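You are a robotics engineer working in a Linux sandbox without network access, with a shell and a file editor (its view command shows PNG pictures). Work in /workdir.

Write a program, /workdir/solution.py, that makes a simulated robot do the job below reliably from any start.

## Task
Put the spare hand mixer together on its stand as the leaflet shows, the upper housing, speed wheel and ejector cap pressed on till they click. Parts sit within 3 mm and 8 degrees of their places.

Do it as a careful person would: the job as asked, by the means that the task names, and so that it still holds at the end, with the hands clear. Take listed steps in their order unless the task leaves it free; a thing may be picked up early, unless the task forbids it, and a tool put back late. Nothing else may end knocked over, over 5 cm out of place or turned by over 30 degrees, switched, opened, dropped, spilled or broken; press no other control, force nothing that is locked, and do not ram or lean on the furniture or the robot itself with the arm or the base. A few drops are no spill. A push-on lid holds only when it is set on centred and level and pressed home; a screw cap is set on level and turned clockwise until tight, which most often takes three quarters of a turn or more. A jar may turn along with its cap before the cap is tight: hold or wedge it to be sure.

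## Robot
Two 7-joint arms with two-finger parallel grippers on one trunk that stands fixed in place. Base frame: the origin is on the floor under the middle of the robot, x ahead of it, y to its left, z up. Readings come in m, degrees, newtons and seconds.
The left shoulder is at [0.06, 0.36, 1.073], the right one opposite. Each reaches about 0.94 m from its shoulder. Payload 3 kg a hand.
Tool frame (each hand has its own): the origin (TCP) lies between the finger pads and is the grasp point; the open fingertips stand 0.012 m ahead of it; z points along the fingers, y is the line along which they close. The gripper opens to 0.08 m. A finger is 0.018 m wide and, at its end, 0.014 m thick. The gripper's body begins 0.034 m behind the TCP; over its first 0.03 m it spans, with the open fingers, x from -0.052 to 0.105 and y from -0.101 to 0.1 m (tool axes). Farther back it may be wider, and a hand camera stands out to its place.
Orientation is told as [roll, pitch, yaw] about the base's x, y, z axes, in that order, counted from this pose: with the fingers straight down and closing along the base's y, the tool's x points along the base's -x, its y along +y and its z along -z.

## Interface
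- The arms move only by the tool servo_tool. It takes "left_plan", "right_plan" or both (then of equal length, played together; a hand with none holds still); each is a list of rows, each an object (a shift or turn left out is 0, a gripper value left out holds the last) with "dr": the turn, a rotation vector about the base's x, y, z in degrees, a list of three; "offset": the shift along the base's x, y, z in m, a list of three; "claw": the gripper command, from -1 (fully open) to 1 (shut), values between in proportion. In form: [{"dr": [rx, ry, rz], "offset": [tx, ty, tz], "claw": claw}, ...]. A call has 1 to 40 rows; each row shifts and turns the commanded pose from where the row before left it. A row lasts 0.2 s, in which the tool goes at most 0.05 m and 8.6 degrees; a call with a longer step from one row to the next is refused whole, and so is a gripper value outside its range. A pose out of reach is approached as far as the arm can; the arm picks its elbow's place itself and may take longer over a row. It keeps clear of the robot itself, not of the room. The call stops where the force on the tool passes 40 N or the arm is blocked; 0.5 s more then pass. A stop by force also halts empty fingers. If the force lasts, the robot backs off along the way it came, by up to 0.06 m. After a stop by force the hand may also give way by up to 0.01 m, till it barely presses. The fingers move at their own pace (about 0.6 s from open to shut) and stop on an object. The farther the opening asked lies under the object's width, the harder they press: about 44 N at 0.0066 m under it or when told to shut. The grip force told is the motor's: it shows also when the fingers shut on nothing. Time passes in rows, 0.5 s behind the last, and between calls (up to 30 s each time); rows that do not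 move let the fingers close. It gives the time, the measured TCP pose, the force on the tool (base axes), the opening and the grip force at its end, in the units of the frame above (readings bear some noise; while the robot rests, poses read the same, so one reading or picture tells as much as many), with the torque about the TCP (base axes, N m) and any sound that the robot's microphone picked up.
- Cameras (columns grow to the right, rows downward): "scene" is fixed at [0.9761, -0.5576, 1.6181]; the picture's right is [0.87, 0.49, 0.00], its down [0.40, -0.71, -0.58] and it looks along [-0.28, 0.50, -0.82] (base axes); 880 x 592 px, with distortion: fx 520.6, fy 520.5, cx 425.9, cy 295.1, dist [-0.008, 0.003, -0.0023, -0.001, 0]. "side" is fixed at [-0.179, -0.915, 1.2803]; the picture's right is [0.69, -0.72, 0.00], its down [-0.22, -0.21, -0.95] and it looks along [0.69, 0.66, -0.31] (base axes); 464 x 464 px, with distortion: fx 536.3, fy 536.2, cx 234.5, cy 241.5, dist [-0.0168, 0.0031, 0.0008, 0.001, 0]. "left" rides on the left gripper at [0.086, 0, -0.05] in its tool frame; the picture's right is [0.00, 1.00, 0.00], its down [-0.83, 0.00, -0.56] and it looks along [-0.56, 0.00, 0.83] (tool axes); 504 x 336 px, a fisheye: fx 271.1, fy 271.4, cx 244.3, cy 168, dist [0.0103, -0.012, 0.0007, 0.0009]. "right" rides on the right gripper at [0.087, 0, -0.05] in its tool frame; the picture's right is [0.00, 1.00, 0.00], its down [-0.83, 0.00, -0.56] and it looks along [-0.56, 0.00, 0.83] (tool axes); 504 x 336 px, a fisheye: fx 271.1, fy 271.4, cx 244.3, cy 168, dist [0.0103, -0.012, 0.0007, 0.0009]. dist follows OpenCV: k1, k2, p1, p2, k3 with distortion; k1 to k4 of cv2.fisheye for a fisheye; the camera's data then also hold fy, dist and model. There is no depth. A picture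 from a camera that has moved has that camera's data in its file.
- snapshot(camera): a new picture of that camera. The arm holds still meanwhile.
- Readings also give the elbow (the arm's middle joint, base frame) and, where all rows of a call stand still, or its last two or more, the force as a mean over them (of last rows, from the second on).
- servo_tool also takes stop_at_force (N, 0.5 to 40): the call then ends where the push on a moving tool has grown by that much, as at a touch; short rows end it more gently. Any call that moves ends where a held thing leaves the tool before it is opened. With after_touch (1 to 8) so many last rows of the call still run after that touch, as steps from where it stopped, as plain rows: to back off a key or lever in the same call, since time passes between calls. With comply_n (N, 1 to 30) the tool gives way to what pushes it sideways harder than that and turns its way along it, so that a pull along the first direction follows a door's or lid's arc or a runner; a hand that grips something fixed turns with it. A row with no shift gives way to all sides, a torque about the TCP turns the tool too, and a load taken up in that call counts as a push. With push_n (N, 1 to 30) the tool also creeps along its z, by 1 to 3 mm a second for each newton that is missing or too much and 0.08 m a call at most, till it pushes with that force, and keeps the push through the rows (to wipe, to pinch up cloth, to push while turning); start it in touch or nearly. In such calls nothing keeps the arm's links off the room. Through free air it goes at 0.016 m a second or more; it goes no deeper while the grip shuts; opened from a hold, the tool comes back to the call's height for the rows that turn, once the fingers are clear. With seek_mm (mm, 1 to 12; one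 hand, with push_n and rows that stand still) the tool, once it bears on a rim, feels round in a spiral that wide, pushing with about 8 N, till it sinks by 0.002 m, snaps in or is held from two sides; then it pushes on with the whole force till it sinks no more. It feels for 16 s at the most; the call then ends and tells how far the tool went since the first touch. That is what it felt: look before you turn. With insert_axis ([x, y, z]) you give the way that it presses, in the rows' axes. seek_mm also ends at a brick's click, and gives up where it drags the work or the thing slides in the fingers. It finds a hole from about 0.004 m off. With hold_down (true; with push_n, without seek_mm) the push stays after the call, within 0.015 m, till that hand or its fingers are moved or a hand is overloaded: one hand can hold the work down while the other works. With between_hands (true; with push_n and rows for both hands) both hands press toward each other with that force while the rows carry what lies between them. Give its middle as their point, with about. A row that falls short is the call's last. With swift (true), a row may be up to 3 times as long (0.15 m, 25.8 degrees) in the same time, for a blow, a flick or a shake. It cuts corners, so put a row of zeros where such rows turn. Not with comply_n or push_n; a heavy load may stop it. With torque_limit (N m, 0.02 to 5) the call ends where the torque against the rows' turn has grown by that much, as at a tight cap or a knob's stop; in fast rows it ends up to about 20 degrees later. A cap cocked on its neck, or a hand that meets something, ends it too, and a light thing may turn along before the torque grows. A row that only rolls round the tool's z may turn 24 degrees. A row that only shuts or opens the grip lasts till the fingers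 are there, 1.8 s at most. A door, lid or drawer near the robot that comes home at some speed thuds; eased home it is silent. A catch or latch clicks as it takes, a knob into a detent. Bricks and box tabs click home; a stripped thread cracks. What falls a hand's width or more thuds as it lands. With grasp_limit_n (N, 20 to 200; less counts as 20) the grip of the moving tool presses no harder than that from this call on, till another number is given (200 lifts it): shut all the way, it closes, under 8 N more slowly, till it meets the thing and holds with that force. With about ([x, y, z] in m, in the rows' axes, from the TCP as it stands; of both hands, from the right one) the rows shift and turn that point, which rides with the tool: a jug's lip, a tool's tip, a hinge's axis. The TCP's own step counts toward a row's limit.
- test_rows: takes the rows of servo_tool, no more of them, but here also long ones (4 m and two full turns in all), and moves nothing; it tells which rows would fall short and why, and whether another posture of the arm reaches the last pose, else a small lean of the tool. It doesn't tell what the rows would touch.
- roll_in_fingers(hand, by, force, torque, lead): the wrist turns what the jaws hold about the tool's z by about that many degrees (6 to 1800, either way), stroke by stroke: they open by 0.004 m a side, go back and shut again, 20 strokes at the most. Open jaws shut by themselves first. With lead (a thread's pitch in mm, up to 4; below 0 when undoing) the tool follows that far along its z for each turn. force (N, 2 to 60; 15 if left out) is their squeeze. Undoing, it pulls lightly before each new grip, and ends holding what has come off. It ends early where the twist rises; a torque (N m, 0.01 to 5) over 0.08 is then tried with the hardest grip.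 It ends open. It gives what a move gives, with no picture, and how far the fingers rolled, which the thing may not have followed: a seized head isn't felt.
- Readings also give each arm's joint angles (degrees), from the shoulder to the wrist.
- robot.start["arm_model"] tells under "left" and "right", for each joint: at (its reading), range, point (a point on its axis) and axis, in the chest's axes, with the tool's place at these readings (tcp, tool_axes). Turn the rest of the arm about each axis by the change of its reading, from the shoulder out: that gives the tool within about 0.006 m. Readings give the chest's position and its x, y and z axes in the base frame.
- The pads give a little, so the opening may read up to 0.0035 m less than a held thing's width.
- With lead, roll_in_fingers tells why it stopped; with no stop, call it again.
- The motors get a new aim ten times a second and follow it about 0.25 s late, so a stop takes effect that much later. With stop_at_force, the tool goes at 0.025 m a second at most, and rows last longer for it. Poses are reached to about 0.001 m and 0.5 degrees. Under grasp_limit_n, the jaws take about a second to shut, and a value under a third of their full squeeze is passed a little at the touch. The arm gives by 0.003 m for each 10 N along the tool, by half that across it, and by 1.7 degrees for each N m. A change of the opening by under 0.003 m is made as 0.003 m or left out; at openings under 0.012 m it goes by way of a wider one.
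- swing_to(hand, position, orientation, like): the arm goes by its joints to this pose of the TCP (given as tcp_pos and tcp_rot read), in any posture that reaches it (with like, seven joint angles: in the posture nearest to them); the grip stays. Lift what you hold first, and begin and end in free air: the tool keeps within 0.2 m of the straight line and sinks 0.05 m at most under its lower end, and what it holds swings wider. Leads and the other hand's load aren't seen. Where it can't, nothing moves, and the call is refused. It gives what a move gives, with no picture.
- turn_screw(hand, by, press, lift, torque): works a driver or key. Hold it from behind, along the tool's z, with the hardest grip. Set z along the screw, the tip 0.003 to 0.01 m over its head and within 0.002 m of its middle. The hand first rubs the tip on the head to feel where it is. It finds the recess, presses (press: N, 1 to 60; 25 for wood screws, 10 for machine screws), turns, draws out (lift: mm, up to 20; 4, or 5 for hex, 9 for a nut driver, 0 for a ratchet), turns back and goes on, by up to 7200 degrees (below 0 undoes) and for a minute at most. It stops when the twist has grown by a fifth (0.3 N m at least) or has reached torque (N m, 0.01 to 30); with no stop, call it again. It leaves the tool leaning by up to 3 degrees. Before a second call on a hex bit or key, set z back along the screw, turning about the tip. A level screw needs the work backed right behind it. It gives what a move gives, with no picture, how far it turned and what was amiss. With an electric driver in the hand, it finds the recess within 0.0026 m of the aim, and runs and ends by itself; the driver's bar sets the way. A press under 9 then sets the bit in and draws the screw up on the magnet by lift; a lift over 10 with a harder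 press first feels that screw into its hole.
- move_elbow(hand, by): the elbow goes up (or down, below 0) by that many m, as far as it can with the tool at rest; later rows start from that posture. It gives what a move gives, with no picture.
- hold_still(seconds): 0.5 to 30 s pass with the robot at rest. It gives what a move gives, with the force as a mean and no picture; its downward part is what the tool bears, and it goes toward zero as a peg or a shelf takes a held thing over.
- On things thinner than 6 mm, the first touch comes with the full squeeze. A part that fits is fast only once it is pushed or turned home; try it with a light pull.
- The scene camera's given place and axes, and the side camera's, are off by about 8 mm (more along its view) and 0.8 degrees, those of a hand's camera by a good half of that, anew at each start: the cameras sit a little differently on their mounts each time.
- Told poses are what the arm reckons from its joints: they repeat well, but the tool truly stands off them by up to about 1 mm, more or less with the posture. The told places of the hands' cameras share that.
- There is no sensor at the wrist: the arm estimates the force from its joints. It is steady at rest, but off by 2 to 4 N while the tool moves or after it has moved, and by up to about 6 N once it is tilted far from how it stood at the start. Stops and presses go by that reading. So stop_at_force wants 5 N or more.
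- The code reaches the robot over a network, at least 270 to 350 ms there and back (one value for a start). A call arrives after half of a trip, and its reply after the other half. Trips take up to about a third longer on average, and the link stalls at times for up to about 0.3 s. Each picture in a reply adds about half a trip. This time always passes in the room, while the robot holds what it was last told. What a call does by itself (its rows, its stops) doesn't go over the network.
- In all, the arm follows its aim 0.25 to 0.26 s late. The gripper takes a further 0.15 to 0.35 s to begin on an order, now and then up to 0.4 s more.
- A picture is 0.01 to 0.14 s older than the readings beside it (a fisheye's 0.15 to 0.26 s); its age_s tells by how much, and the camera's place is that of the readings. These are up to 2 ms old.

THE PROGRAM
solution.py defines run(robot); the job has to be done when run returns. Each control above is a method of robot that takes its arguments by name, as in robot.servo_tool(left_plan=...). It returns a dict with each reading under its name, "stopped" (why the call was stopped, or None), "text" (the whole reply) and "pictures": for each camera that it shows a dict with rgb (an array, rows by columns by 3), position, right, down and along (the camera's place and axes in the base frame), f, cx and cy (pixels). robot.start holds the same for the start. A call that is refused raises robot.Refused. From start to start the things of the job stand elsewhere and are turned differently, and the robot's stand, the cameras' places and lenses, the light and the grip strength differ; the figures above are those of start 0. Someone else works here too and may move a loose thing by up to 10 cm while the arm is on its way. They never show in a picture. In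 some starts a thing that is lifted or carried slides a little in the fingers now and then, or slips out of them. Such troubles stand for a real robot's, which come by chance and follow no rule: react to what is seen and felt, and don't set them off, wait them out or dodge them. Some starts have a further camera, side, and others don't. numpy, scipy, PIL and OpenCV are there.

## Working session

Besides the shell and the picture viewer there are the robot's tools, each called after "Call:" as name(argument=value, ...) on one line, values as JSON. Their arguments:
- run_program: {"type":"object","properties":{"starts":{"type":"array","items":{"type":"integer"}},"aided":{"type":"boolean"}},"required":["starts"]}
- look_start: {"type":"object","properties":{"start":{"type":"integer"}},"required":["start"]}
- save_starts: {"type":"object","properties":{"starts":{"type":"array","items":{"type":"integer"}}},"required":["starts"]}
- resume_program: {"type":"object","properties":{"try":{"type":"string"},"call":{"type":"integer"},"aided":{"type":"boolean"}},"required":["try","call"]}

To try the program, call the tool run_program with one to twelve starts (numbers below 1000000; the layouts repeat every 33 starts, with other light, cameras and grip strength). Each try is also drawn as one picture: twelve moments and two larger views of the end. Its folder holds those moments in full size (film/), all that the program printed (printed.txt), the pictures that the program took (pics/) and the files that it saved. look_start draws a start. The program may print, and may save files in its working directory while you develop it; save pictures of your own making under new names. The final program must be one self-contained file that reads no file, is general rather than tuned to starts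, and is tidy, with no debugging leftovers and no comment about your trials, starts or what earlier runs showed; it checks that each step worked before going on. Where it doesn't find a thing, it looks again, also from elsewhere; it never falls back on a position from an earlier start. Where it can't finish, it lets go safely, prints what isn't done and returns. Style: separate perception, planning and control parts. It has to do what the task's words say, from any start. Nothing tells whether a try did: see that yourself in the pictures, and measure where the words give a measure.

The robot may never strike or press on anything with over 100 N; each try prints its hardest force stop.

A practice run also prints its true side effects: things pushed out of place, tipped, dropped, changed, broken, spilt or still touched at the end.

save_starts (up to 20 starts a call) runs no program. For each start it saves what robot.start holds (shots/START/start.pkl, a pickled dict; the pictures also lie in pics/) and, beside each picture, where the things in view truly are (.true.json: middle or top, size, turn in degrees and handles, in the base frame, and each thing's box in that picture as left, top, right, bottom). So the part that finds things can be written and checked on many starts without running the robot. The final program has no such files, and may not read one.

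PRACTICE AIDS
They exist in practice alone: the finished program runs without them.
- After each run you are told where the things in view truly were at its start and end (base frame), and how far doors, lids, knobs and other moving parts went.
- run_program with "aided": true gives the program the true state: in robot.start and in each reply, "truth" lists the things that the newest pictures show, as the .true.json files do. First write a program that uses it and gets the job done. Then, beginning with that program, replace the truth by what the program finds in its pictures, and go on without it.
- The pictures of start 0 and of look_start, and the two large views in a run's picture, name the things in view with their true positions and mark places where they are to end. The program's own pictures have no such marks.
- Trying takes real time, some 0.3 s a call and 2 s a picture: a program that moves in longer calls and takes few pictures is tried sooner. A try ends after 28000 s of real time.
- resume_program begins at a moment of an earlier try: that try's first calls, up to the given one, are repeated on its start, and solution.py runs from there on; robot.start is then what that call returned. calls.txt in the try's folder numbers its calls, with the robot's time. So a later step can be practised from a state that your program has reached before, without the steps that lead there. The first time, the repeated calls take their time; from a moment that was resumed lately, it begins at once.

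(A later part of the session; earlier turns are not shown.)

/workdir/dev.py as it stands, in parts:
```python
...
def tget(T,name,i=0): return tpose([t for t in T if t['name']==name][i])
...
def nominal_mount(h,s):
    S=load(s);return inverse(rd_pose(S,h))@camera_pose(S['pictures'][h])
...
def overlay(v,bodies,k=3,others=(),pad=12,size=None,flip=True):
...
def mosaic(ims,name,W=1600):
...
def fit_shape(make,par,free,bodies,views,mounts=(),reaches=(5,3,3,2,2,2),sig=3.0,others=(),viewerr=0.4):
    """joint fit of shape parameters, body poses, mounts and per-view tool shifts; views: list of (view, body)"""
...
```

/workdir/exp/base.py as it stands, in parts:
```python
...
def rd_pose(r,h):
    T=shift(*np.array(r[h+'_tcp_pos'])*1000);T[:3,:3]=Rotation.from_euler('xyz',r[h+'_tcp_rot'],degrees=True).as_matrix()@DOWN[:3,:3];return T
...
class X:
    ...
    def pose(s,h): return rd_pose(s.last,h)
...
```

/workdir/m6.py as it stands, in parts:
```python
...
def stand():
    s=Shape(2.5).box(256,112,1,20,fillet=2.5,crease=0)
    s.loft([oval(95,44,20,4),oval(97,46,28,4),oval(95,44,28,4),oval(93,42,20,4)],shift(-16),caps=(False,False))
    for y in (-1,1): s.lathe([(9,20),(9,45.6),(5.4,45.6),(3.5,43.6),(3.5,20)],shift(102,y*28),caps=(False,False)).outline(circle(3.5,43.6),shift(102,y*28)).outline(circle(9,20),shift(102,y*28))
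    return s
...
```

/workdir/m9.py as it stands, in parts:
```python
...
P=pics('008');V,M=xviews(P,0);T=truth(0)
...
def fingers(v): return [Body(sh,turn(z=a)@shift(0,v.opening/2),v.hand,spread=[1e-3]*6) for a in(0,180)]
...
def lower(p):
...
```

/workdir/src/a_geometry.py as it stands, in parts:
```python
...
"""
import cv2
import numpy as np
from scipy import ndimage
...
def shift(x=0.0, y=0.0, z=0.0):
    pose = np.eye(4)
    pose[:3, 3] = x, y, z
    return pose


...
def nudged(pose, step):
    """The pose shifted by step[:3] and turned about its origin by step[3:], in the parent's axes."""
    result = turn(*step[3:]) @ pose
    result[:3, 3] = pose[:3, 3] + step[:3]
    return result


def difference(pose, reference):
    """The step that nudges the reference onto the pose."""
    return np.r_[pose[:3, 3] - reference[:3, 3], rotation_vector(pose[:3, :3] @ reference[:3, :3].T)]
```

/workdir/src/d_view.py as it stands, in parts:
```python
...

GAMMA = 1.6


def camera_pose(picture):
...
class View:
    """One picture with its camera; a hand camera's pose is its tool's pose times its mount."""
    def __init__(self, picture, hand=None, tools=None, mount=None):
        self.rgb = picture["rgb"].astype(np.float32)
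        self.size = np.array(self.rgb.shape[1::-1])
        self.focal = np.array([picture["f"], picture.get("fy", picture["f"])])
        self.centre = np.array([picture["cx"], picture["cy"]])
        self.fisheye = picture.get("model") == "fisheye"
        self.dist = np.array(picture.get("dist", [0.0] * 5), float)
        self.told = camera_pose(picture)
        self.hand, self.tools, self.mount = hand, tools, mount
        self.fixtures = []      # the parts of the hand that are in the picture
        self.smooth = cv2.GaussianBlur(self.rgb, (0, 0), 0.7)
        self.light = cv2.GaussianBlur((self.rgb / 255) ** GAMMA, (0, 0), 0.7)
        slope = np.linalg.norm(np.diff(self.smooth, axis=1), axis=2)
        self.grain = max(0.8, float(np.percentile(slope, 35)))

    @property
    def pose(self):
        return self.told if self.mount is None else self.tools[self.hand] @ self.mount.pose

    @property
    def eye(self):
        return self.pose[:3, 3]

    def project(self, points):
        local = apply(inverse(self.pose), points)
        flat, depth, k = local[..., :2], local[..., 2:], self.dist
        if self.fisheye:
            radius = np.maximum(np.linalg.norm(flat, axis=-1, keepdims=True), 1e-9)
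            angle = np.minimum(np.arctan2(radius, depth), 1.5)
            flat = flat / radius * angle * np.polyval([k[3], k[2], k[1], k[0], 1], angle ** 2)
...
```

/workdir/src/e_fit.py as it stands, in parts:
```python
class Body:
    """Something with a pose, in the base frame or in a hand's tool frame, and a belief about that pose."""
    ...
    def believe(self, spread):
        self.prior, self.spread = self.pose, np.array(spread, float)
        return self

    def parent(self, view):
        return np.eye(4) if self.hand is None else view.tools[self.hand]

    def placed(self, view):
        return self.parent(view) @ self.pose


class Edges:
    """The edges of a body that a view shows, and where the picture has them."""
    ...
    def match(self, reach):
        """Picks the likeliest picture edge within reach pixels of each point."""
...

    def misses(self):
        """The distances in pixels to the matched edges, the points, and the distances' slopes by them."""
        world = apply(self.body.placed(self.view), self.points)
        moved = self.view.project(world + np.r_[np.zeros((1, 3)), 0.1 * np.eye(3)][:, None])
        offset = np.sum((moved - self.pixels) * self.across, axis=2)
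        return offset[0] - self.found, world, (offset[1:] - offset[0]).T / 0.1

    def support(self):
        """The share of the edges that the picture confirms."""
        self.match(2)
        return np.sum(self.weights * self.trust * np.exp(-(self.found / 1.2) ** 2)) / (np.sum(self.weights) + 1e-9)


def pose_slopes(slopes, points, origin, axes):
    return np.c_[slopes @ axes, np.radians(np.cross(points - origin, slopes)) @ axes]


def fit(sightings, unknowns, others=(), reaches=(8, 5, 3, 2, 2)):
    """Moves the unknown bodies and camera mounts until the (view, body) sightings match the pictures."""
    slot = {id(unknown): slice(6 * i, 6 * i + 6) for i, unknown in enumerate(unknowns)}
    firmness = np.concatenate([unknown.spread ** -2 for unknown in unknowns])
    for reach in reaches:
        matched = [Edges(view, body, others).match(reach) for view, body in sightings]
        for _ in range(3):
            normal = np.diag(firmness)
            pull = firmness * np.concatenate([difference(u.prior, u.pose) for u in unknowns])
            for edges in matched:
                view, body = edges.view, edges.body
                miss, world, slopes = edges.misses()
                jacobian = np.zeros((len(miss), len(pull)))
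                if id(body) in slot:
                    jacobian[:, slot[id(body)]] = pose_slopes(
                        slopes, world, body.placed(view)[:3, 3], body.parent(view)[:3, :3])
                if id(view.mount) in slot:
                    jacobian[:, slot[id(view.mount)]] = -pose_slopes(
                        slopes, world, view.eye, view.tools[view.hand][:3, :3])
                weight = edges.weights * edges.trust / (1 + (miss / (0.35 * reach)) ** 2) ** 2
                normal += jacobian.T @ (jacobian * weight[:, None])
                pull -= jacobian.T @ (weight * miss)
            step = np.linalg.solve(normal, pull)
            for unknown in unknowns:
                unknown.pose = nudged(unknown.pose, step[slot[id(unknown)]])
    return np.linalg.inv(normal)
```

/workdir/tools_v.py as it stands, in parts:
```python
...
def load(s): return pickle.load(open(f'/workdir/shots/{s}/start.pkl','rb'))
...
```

View /workdir/view/a.png

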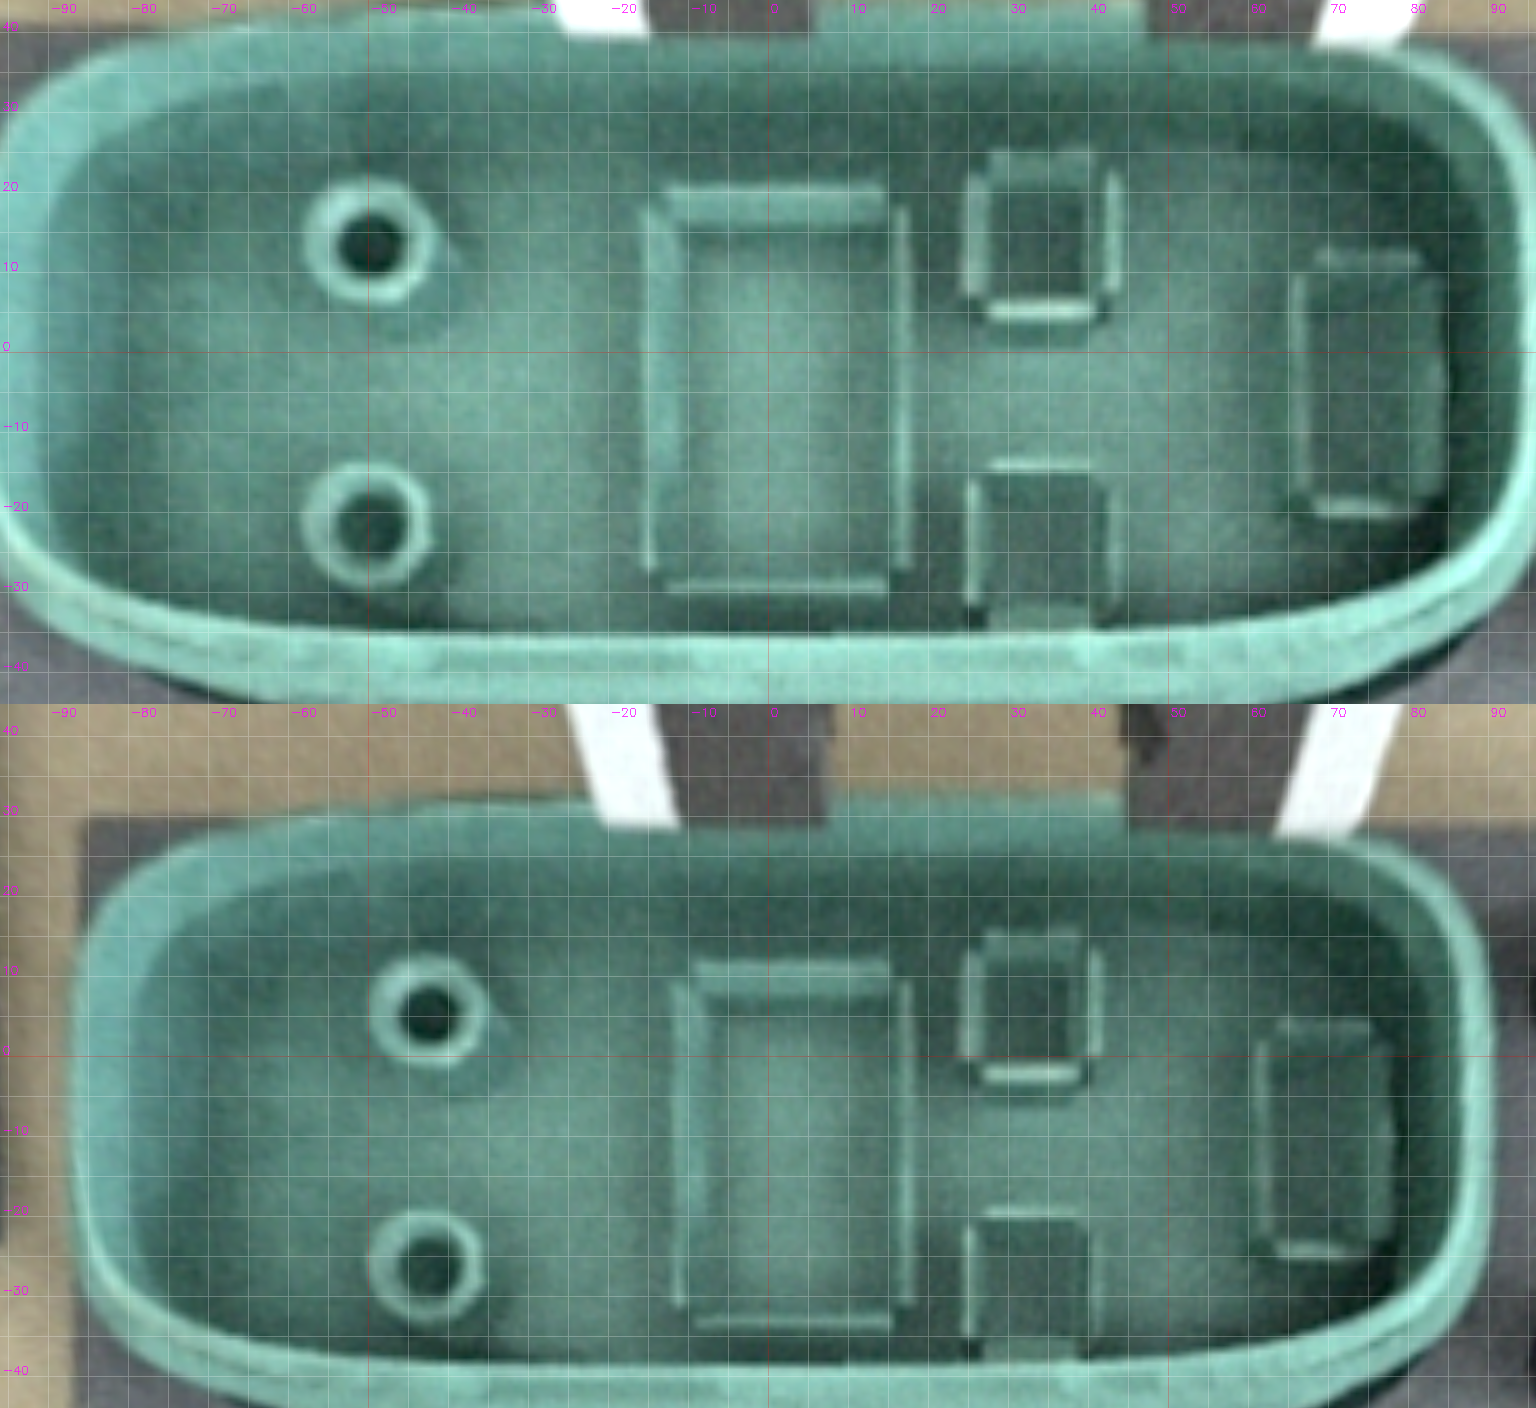

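```bash
cd /workdir; cat > m10.py <<'EOF'
from m9 import *
M['right'].pose,Lp=pickle.load(open('m9.pkl','rb'))
S0=tget(T,'mixer stand')
lo=Body(lower(pl),Lp)
for i,v in enumerate(V[4:],4):
    st=Body(stand(),S0,spread=(9,9,9,.01,.01,.01));s0=Edges(v,st,[lo]).support()
    fit([(v,st)],[st],[lo],reaches=(12,8,5,3,2));print(i,round(s0,2),round(Edges(v,st,[lo]).support(),2),difference(st.pose,S0)[:3],P[i]['age_s'],difference(v.tools['right'],rd_pose(P[i]['read'],'right')))
EOF
python3 m10.py; grep -n "reach" runs/008_start0/printed.txt | cut -c1-200
```

```text
4 0.34 0.46 [-2.61 -0.59  0.26] 0.231 [ 0.43  0.49  0.05  0.02  0.06 -0.  ]
5 0.33 0.44 [ 1.23 -1.12 -2.08] 0.237 [-0.42 -0.01 -0.01 -0.02  0.02  0.  ]
6 0.35 0.4 [ 1.04 -0.82 -1.19] 0.221 [ 0.    0.28  0.12 -0.02 -0.01 -0.  ]
7 0.26 0.45 [ 1.15 -1.55 -1.67] 0.228 [-0.28 -0.91  0.41 -0.03  0.03  0.02]
8 0.29 0.38 [-0.05  0.14 -4.66] 0.233 [-0.11 -0.08  0.45 -0.01 -0.05  0.02]
9 0.3 0.41 [-0.31 -2.81 -3.47] 0.207 [-0.35 -0.14  0.34 -0.01 -0.04  0.05]
10 0.24 0.29 [-3.7  -1.66  2.8 ] 0.224 [-0.35 -0.15 -0.09 -0.02  0.07 -0.02]
11 0.27 0.44 [-2.43 -0.59  0.7 ] 0.224 [-0.14  0.27 -0.06 -0.16  0.07  0.11]
12 0.25 0.42 [-2.23 -0.7   0.75] 0.221 [ 0.48  0.11  0.16 -0.    0.05  0.12]
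13 0.24 0.51 [ 2.25  0.65 -7.49] 0.209 [ 0.84  0.04 -0.01 -0.05  0.09  0.  ]
37:  TEXT ['right hand out of reach, approached as far as the arm can: row 10 (row 10: the arm is stretched; short by 0.034 m and 2.0 degrees)', "right joints allow a turn about the tool's z of: [100.
38:  TEXT ['right hand out of reach, approached as far as the arm can: row 6 (row 6: the arm is stretched; short by 0.008 m and 3.0 degrees)', "right joints allow a turn about the tool's z of: [100.0,
39:  TEXT ['right hand out of reach, approached as far as the arm can: row 1 (row 1: the arm is stretched; short by 0.028 m and 0.0 degrees)', "right joints allow a turn about the tool's z of: [100.0,
```

```bash
cd /workdir; python3 - <<'EOF'
import re
s=open('src/d_view.py').read()
s=s.replace('''        self.grain = max(0.8, float(np.percentile(slope, 35)))
''','''        self.grain = max(0.8, float(np.percentile(slope, 35)))

    @cached_property
    def ridges(self):
        """For each of eight directions, how surely each pixel lies on an edge across that direction."""
        dx, dy = (cv2.Sobel(self.smooth, cv2.CV_32F, *order) / (8 * self.grain) for order in ((1, 0), (0, 1)))
        xx, xy, yy = (np.sum(a * b, axis=2) for a, b in ((dx, dx), (dx, dy), (dy, dy)))
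        maps = []
        for angle in np.arange(8) * np.pi / 8:
            c, s = float(np.cos(angle)), float(np.sin(angle))
            square = np.maximum(c * c * xx + 2 * c * s * xy + s * s * yy, 0)
            peak = np.maximum(np.sqrt(square) - cv2.GaussianBlur(np.sqrt(square), (0, 0), 2.5), 0)
            value = peak ** 2 / (peak ** 2 + 2) * (square / (xx + yy + 1e-6)) ** 3
            maps.append(np.pad(cv2.GaussianBlur(value, (0, 0), 0.8), MARGIN))
        return np.array(maps)
''').replace('GAMMA = 1.6\n','GAMMA = 1.6\nMARGIN = 64     # the widest search in a picture, in pixels\n')
open('src/d_view.py','w').write(s)
s=open('src/a_geometry.py').read()
s=s.replace('import cv2\n','from functools import cached_property\n\nimport cv2\n')
open('src/a_geometry.py','w').write(s)
s=open('src/e_fit.py').read()
s=s.replace('''    def misses(self):''','''    def scores(self, reach):
        """The summed evidence for the edges under each shift of the picture by up to reach pixels."""
        direction = np.round(np.arctan2(self.across[:, 1], self.across[:, 0]) / np.pi * 8).astype(int) % 8
        column, row = (np.round(self.pixels).astype(int) + MARGIN - reach).T
        windows = np.lib.stride_tricks.sliding_window_view(self.view.ridges, (2 * reach + 1,) * 2, axis=(1, 2))
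        return np.tensordot(self.weights.astype(np.float32), windows[direction, row, column], 1)

    def misses(self):''')
s+='''

def best_shift(edge_sets, reach):
    """The picture shift that suits these edges best, and the share of them that it confirms."""
    scores = sum(edges.scores(reach) for edges in edge_sets)
    row, column = np.unravel_index(np.argmax(scores), scores.shape)
    total = sum(edges.weights.sum() for edges in edge_sets) + 1e-9
    return np.array([column - reach, row - reach], float), scores[row, column] / total
'''
open('src/e_fit.py','w').write(s)
EOF
cat > m10.py <<'EOF'
from m9 import *
import time
def coarse_mount(view,mount):
    nominal=mount.prior;best=None
    for along in range(-12,13,2):
        mount.pose=nominal@shift(z=along)
        off,score=best_shift([Edges(view,f) for f in view.fixtures],36)
        if best is None or score>best[0]: best=score,along,off
    score,along,off=best
    mount.pose=nominal@shift(*(-off/view.focal*(90-along)),along);return best
if __name__=='__main__':
  for s in range(0,33,2):
    S=load(s)
    for h in('left','right'):
        m=Body(None,nominal_mount(h,s),spread=(4,4,4,.4,.4,.4));v=View(S['pictures'][h],h,{h:rd_pose(S,h)},m);v.opening=S[h+'_gripper_width']*1000;v.fixtures=fingers(v)
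        t=time.time();b=coarse_mount(v,m);fit([(v,f) for f in v.fixtures],[m],reaches=(4,3,2,2))
        print(s,h,round(b[0],2),b[1:],difference(m.pose,m.prior),[round(Edges(v,f).support(),2) for f in v.fixtures],round(time.time()-t,2))
EOF
python3 m10.py
```

```text
0 left 0.78 (-4, array([0., 1.])) [ 2.24  0.14 -2.57 -0.03 -0.04 -0.01] [np.float64(0.96), np.float64(0.97)] 0.2
0 right 0.61 (4, array([ -7., -23.])) [-7.18  3.   -1.28  0.07 -0.08 -0.1 ] [np.float64(0.39), np.float64(0.38)] 0.13
2 left 0.57 (6, array([-5.,  9.])) [-1.73  2.07  7.4   0.47  0.05 -0.3 ] [np.float64(0.95), np.float64(0.95)] 0.11
2 right 0.82 (4, array([ 4., -6.])) [-3.87 -1.38  1.46  0.27 -0.01 -0.08] [np.float64(0.98), np.float64(0.96)] 0.12
4 left 0.75 (-4, array([-11.,  -9.])) [-0.89  4.76 -4.99 -0.29 -0.14  0.11] [np.float64(0.96), np.float64(0.95)] 0.16
4 right 0.87 (6, array([-1.,  5.])) [-2.45  0.5   6.49  0.05  0.09  0.07] [np.float64(0.96), np.float64(0.94)] 0.2
6 left 0.75 (-2, array([ 3., -5.])) [-0.37 -1.38 -2.84 -0.16 -0.11  0.2 ] [np.float64(0.97), np.float64(0.97)] 0.1
6 right 0.67 (-2, array([-7.,  5.])) [ 2.71  3.15 -0.16  0.07  0.01 -0.11] [np.float64(0.91), np.float64(0.95)] 0.14
8 left 0.55 (-6, array([14.,  5.])) [ 3.73 -5.62 -2.37  0.58  0.04 -0.24] [np.float64(0.92), np.float64(0.54)] 0.21
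8 right 0.81 (2, array([0., 5.])) [-0.41  0.08  3.17 -0.07  0.08  0.09] [np.float64(0.98), np.float64(0.97)] 0.19
10 left 0.6 (-2, array([14.,  6.])) [ 1.69 -6.11  0.59  0.23 -0.   -0.04] [np.float64(0.97), np.float64(0.98)] 0.31
10 right 0.81 (-4, array([-5.,  2.])) [ 2.51  2.15 -2.51 -0.01 -0.02  0.03] [np.float64(0.95), np.float64(0.96)] 0.31
12 left 0.78 (0, array([ 2., -7.])) [-2.09 -0.67 -1.84  0.23 -0.1  -0.16] [np.float64(0.96), np.float64(0.97)] 0.2
12 right 0.69 (10, array([-6.,  0.])) [-6.57  2.48  8.55 -0.2   0.03  0.23] [np.float64(0.96), np.float64(0.93)] 0.18
14 left 0.61 (0, array([-8.,  2.])) [ 0.26  3.45  0.74  0.17 -0.01 -0.23] [np.float64(0.95), np.float64(0.88)] 0.13
14 right 0.73 (-2, array([2., 4.])) [ 2.25 -0.69 -0.75 -0.17  0.01  0.19] [np.float64(0.94), np.float64(0.97)] 0.18
16 left 0.77 (4, array([-5., -6.])) [-4.42  1.89  2.06 -0.16 -0.03  0.06] [np.float64(0.97), np.float64(0.98)] 0.19
16 right 0.54 (4, array([-8., -2.])) [-3.13  3.36  2.43  0.35  0.03 -0.21] [np.float64(0.96), np.float64(0.97)] 0.32
18 left 0.7 (2, array([2., 6.])) [-0.63 -0.86  3.84  0.05  0.08 -0.11] [np.float64(0.96), np.float64(0.96)] 0.13
18 right 0.54 (-4, array([-16.,  14.])) [ 5.41  6.45  0.8  -0.07  0.05 -0.12] [np.float64(0.95), np.float64(0.95)] 0.15
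20 left 0.82 (2, array([-7.,  0.])) [-1.37  2.73  1.9  -0.12 -0.06 -0.01] [np.float64(0.93), np.float64(0.93)] 0.26
20 right 0.78 (0, array([-5.,  4.])) [ 1.01  2.39  1.35 -0.01  0.05  0.03] [np.float64(0.95), np.float64(0.96)] 0.12
22 left 0.76 (-4, array([-2., -1.])) [ 2.25  0.74 -3.66  0.19 -0.03 -0.16] [np.float64(0.95), np.float64(0.91)] 0.15
22 right 0.78 (6, array([-7.,  6.])) [-1.97  2.49  6.47 -0.46  0.09  0.12] [np.float64(0.95), np.float64(0.95)] 0.14
24 left 0.74 (2, array([  2., -13.])) [-3.74 -0.73 -2.49 -0.03 -0.1   0.04] [np.float64(0.97), np.float64(0.98)] 0.17
24 right 0.77 (-4, array([5., 7.])) [ 3.25 -2.28 -0.87  0.2   0.03 -0.14] [np.float64(0.94), np.float64(0.94)] 0.16
26 left 0.74 (0, array([4., 4.])) [ 0.65 -1.82  1.53 -0.2  -0.04  0.23] [np.float64(0.93), np.float64(0.94)] 0.12
26 right 0.76 (0, array([-8.,  6.])) [ 2.08  3.28  1.59 -0.26  0.    0.1 ] [np.float64(0.96), np.float64(0.97)] 0.11
28 left 0.78 (4, array([1., 3.])) [-2.46 -0.28  4.65  0.05 -0.01  0.01] [np.float64(0.96), np.float64(0.97)] 0.14
28 right 0.59 (0, array([  8., -11.])) [-3.52 -3.44 -2.52  0.   -0.09  0.11] [np.float64(0.96), np.float64(0.94)] 0.27
30 left 0.78 (-4, array([5., 4.])) [ 2.86 -2.05 -1.66 -0.09 -0.01  0.12] [np.float64(0.98), np.float64(0.97)] 0.17
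30 right 0.75 (6, array([0., 2.])) [-2.56  0.11  5.12 -0.21  0.04  0.13] [np.float64(0.97), np.float64(0.96)] 0.17
32 left 0.76 (6, array([ 3., -6.])) [-5.47 -1.06  3.53  0.21 -0.02 -0.08] [np.float64(0.96), np.float64(0.96)] 0.28
32 right 0.65 (2, array([8., 0.])) [-1.42 -3.14  1.66 -0.21 -0.    0.24] [np.float64(0.96), np.float64(0.95)] 0.18
```

```bash
cd /workdir; cat > m11.py <<'EOF'
from m10 import *
ims=[]
for s,h in((0,'right'),(8,'left'),(4,'right')):
    S=load(s)
    m=Body(None,nominal_mount(h,s),spread=(4,4,4,.4,.4,.4));v=View(S['pictures'][h],h,{h:rd_pose(S,h)},m);v.opening=S[h+'_gripper_width']*1000;v.fixtures=fingers(v)
    b=coarse_mount(v,m);fit([(v,f) for f in v.fixtures],[m],reaches=(4,3,2,2))
    ims.append(overlay(v,v.fixtures,k=4,pad=22))
mosaic(ims,'a',1400)
EOF
python3 m11.py
```

```text
(no output)
```

View /workdir/view/a.png

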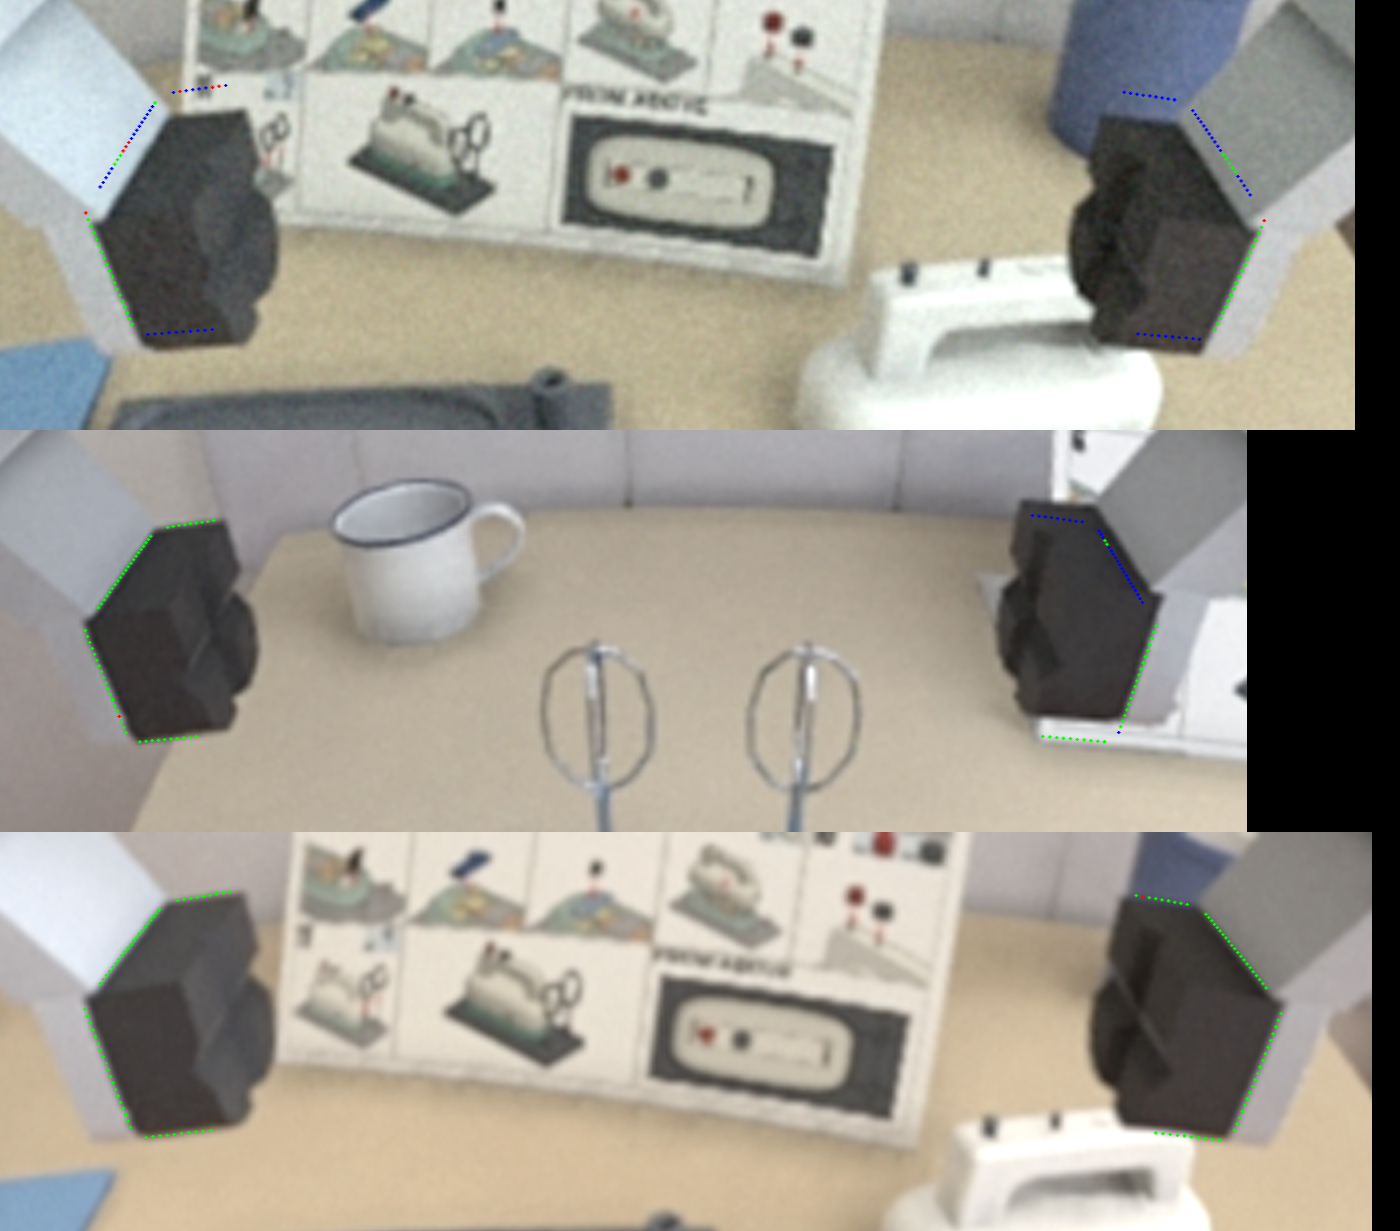

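```bash
cd /workdir; python3 - <<'EOF'
s=open('src/e_fit.py').read()
i=s.index('def fit(')
s=s[:i]+'''def solve(matched, unknowns, tolerance):
    """Moves the unknown bodies and camera mounts so that the edges come to lie where they were found."""
    slot = {id(unknown): slice(6 * i, 6 * i + 6) for i, unknown in enumerate(unknowns)}
    firmness = np.concatenate([unknown.spread ** -2 for unknown in unknowns])
    for _ in range(3):
        normal = np.diag(firmness)
        pull = firmness * np.concatenate([difference(u.prior, u.pose) for u in unknowns])
        for edges in matched:
            view, body = edges.view, edges.body
            miss, world, slopes = edges.misses()
            jacobian = np.zeros((len(miss), len(pull)))
            if id(body) in slot:
                jacobian[:, slot[id(body)]] = pose_slopes(
                    slopes, world, body.placed(view)[:3, 3], body.parent(view)[:3, :3])
            if id(view.mount) in slot:
                jacobian[:, slot[id(view.mount)]] = -pose_slopes(
                    slopes, world, view.eye, view.tools[view.hand][:3, :3])
            weight = edges.weights * edges.trust / (1 + (miss / tolerance) ** 2) ** 2
            normal += jacobian.T @ (jacobian * weight[:, None])
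            pull -= jacobian.T @ (weight * miss)
        step = np.linalg.solve(normal, pull)
        for unknown in unknowns:
            unknown.pose = nudged(unknown.pose, step[slot[id(unknown)]])
    return np.linalg.inv(normal)


def fit(sightings, unknowns, others=(), reaches=(4, 3, 2, 2)):
    """Matches and solves the (view, body) sightings in turn, each time within fewer pixels."""
    for reach in reaches:
        matched = [Edges(view, body, others).match(reach) for view, body in sightings]
        covariance = solve(matched, unknowns, 0.35 * reach)
    return covariance


def peak(scores):
    """The shift at which a square of scores is highest, and that score."""
    row, column = np.unravel_index(np.argmax(scores), scores.shape)
    return np.array([column, row]) - len(scores) // 2, scores[row, column]
'''
s=s.replace('''    def scores(self, reach):''','''    def assume(self, pixel_shift):
        self.found, self.trust = self.across @ pixel_shift, np.ones(len(self.points))
        return self

    def scores(self, reach):''')
open('src/e_fit.py','w').write(s)
EOF
cat > m10.py <<'EOF'
from m9 import *
import time
def coarse_mount(view,mount):
    nominal=mount.prior;best=None
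    for along in range(-15,16,3):
        mount.pose=nominal@shift(z=along)
        sets=[Edges(view,f) for f in view.fixtures];scores=[e.scores(45)/e.weights.sum() for e in sets]
        off,score=peak(sum(ndimage.maximum_filter(s,5) for s in scores))
        if best is None or score>best[0]: best=score,mount.pose,sets,scores,off
    score,mount.pose,sets,scores,off=best
    for e,s in zip(sets,scores):
        near=np.pad(s,3)[off[1]+45:off[1]+52,off[0]+45:off[0]+52];e.assume(off+peak(near)[0])
    solve(sets,[mount],100);return score,off
if __name__=='__main__':
  for s in range(33):
    S=load(s);o=[]
    for h in('left','right'):
        m=Body(None,nominal_mount(h,s),spread=(4,4,4,.4,.4,.4));v=View(S['pictures'][h],h,{h:rd_pose(S,h)},m);v.opening=S[h+'_gripper_width']*1000;v.fixtures=fingers(v)
        t=time.time();b=coarse_mount(v,m);fit([(v,f) for f in v.fixtures],[m],reaches=(4,3,2,2))
        o+=[round(float(b[0]),2),difference(m.pose,m.prior).round(1),min([round(Edges(v,f).support(),2) for f in v.fixtures])]
    print(s,*o)
EOF
python3 m10.py
```

```text
0 1.63 [ 2.2  0.1 -2.6 -0.  -0.  -0. ] 0.96 1.59 [-7.   3.  -3.5  0.1 -0.2 -0.1] 0.93
1 1.71 [ 0.9  4.6  2.3  0.1  0.  -0.2] 0.94 1.73 [ 2.4  2.7 -6.3 -0.3 -0.1  0.1] 0.95
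2 1.66 [-1.7  2.1  7.4  0.5  0.  -0.3] 0.95 1.66 [-3.9 -1.4  1.5  0.3 -0.  -0.1] 0.96
3 1.69 [-2.9 -5.8  1.1  0.2 -0.  -0. ] 0.96 1.69 [ 0.3  3.3  0.7 -0.   0.  -0. ] 0.96
4 1.73 [-0.9  4.8 -5.  -0.3 -0.1  0.1] 0.95 1.74 [-2.4  0.5  6.5  0.   0.1  0.1] 0.94
5 1.61 [ 1.2 -4.8  0.8 -0.1 -0.   0.2] 0.97 1.64 [ 1.3  4.7 -7.7  0.  -0.1 -0.1] 0.91
6 1.72 [-0.4 -1.4 -2.8 -0.2 -0.1  0.2] 0.97 1.67 [ 2.7  3.1 -0.2  0.1  0.  -0.1] 0.91
7 1.68 [-0.7 -0.4 -0.2 -0.  -0.   0.1] 0.97 1.68 [-4.9 -1.5  1.2  0.1 -0.1  0.1] 0.93
8 1.62 [ 4.  -5.3 -1.3 -0.4  0.   0.3] 0.96 1.66 [-0.4  0.1  3.2 -0.1  0.1  0.1] 0.97
9 1.72 [ 0.8  1.8 -9.2  0.1 -0.2 -0.2] 0.97 1.59 [-1.8  0.3 -7.1  0.4 -0.1 -0.3] 0.96
10 1.56 [ 1.7 -6.1  0.6  0.2 -0.  -0. ] 0.97 1.67 [ 2.5  2.1 -2.5 -0.  -0.   0. ] 0.95
11 1.67 [ 5.2 -2.2 -1.3  0.3  0.  -0.2] 0.96 1.62 [ 0.5 -0.7 -1.1 -0.3 -0.   0.2] 0.93
12 1.65 [-2.1 -0.7 -1.8  0.2 -0.1 -0.2] 0.96 1.64 [-6.6  2.5  8.5 -0.2  0.   0.2] 0.93
13 1.7 [ 3.4 -0.8 -4.9  0.1 -0.1 -0. ] 0.97 1.64 [-1.6  4.6 -5.6 -0.3 -0.1  0.1] 0.96
14 1.61 [ 0.3  3.4  0.7  0.2 -0.  -0.2] 0.88 1.66 [ 2.2 -0.7 -0.8 -0.2  0.   0.2] 0.94
15 1.7 [ 3.6 -1.1 -7.8 -0.3 -0.1  0.2] 0.96 1.65 [-4.9 -2.3  2.2 -0.1 -0.   0.2] 0.96
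16 1.72 [-4.4  1.9  2.1 -0.2 -0.   0.1] 0.97 1.66 [-3.1  3.4  2.4  0.3  0.  -0.2] 0.96
17 1.74 [ 2.7 -1.9 -6.9  0.2 -0.1 -0. ] 0.97 1.61 [-6.6  1.2  1.3 -0.3 -0.   0.2] 0.94
18 1.66 [-0.6 -0.9  3.8  0.   0.1 -0.1] 0.96 1.49 [ 5.4  6.5  0.8 -0.1  0.1 -0.1] 0.95
19 1.67 [-7.5  2.3  9.7  0.1  0.  -0.1] 0.94 1.73 [-1.5  3.   0.3 -0.3 -0.   0.1] 0.94
20 1.66 [-1.4  2.7  1.9 -0.1 -0.1 -0. ] 0.94 1.69 [ 1.   2.4  1.3 -0.   0.   0. ] 0.95
21 1.63 [ 0.5 -0.7  4.6 -0.   0.1 -0. ] 0.96 1.61 [ 5.2  1.2  0.1  0.1  0.  -0. ] 0.94
22 1.63 [ 2.2  0.7 -3.7  0.2 -0.  -0.2] 0.93 1.62 [-2.   2.5  6.5 -0.5  0.1  0.1] 0.95
23 1.68 [ 1.8  3.1  0.  -0.2  0.1  0. ] 0.97 1.68 [-3.4 -4.7  4.7  0.4 -0.  -0.1] 0.96
24 1.66 [-3.7 -0.7 -2.5 -0.  -0.1  0. ] 0.97 1.58 [ 3.3 -2.3 -0.9  0.2  0.  -0.1] 0.94
25 1.58 [-3.5  0.7  4.7  0.1  0.   0.1] 0.96 1.71 [-4.4 -0.5 -0.3  0.  -0.1 -0.1] 0.93
26 1.73 [ 0.6 -1.8  1.5 -0.2 -0.   0.2] 0.93 1.71 [ 2.1  3.3  1.6 -0.3 -0.   0.1] 0.97
27 1.71 [ 1.5  3.7  4.3 -0.7  0.   0.3] 0.95 1.67 [ 3.2 -1.7 -7.1 -0.5 -0.1  0.4] 0.94
28 1.75 [-2.5 -0.3  4.7  0.  -0.   0. ] 0.96 1.62 [-3.5 -3.4 -2.5  0.  -0.1  0.1] 0.94
29 1.51 [ 3.7 -4.   3.   0.4  0.  -0.1] 0.91 1.62 [-2.1  3.9  1.5  0.3  0.  -0.2] 0.95
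30 1.68 [ 2.9 -2.  -1.6 -0.1 -0.   0.1] 0.97 1.67 [-2.6  0.1  5.1 -0.2  0.   0.1] 0.97
31 1.69 [-0.1 -1.7 -3.3  0.2 -0.  -0.1] 0.96 1.61 [-5.2  1.3 -2.3 -0.  -0.1  0. ] 0.92
32 1.67 [-5.5 -1.1  3.5  0.2 -0.  -0.1] 0.96 1.69 [-1.4 -3.2  1.7 -0.2 -0.   0.2] 0.95
```

```bash
cd /workdir; cat > m12.py <<'EOF'
from m10 import *
R=V[4:];m=M['right'];S=load(0)
v0=View(S['pictures']['right'],'right',{'right':rd_pose(S,'right')},m);v0.opening=80;v0.fixtures=fingers(v0);coarse_mount(v0,m)
FS=[(v,f) for v in [v0,R[0]] for f in v.fixtures]
fit(FS,[m]);print(difference(m.pose,m.prior))
st=Body(stand(),tget(T,'mixer stand'),spread=(.5,.5,.5,.05,.05,.1))
lo=Body(lower(pl),st.pose@shift(-16,0,20),spread=(1,1,.3,.1,.1,1))
fit(FS+[(v,st) for v in R],[m,st],[lo]);print(difference(m.pose,m.prior),difference(st.pose,st.prior))
for i,v in enumerate(V[4:],4):
    s1=Body(st.shape,st.pose,spread=(9,9,9,.01,.01,.01));fit([(v,s1)],[s1],[lo]);print(i,round(Edges(v,s1,[lo]).support(),2),difference(s1.pose,st.pose)[:3])
lo.pose=st.pose@shift(-16,0,20);lo.believe((1,1,.1,.1,.1,1))
fit([(v,lo) for v in R],[lo]);print(difference(lo.pose,lo.prior))
for _ in range(2): pl=fit_shape(lower,pl,[k for k in pl if k not in('z0','a0','b0','pw','zf')],[lo],[(v,lo) for v in R],sig=1.5,reaches=(3,2,2,2),viewerr=.5)
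print(difference(lo.pose,lo.prior))
pickle.dump((m.pose,lo.pose,pl),open('m9.pkl','wb'))
mosaic([overlay(V[i],[lo],k=3) for i in(5,6,10,7)],'a',1700)
EOF
python3 m12.py
```

```text
[-6.88  2.84 -3.29  0.02 -0.36 -0.16]
[-6.51  2.8  -3.    0.12 -0.56 -0.07] [ 0.81 -1.13 -0.15  0.05 -0.02 -0.  ]
4 0.66 [ 0.11  0.15 -0.01]
5 0.52 [-0.06 -0.18  0.21]
6 0.47 [ 0.54 -0.29 -0.73]
7 0.53 [-0.03 -0.48  0.12]
8 0.6 [-0.11  0.04 -0.03]
9 0.59 [-0.18 -0.08  0.34]
10 0.44 [ 2.02 -0.91 -0.72]
11 0.64 [ 0.    0.16 -0.16]
12 0.59 [ 0.3  -0.02 -0.03]
13 0.51 [ 0.45 -0.68 -1.34]
[-0.13  0.23  0.16 -0.08  0.5   0.4 ]
a=92.34 b=41.23 z1=27.61 a2=88.51 b2=37.75 z2=31.38(±0.3) a3=87.98 b3=36.46 z3=33.75 a4=85.99 b4=34.93 ro=7.94 ri=4.30 ri2=5.13 zb=16.77(±0.2) bx=-50.19 by=17.50 t=1.99(±0.2) t2=1.70 ml=33.42 mw=51.40 mz=14.59(±0.2) mx=-0.14 sl=19.05 sw=33.30 sz=15.61(±0.2) sx=74.01 kl=19.45 kw=21.33 kz=14.68(±0.2) kx=33.55 ky=19.52 | rms 0.32 terr [0.23 0.36 0.2 ]
a=92.35 b=41.23 z1=27.63 a2=88.55 b2=37.74 z2=31.45(±0.3) a3=87.97 b3=36.45 z3=33.75 a4=86.01 b4=34.92 ro=7.94 ri=4.27 ri2=5.19(±0.2) zb=16.75(±0.2) bx=-50.19 by=17.50 t=2.35(±0.2) t2=1.71 ml=33.44 mw=51.42 mz=14.58(±0.2) mx=-0.13 sl=19.05 sw=33.31 sz=15.61(±0.2) sx=74.03 kl=19.46 kw=21.52 kz=14.67(±0.2) kx=33.57 ky=19.61 | rms 0.31 terr [0.23 0.36 0.2 ]
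[-0.05  0.42  0.09 -0.13  0.08  0.57]
```

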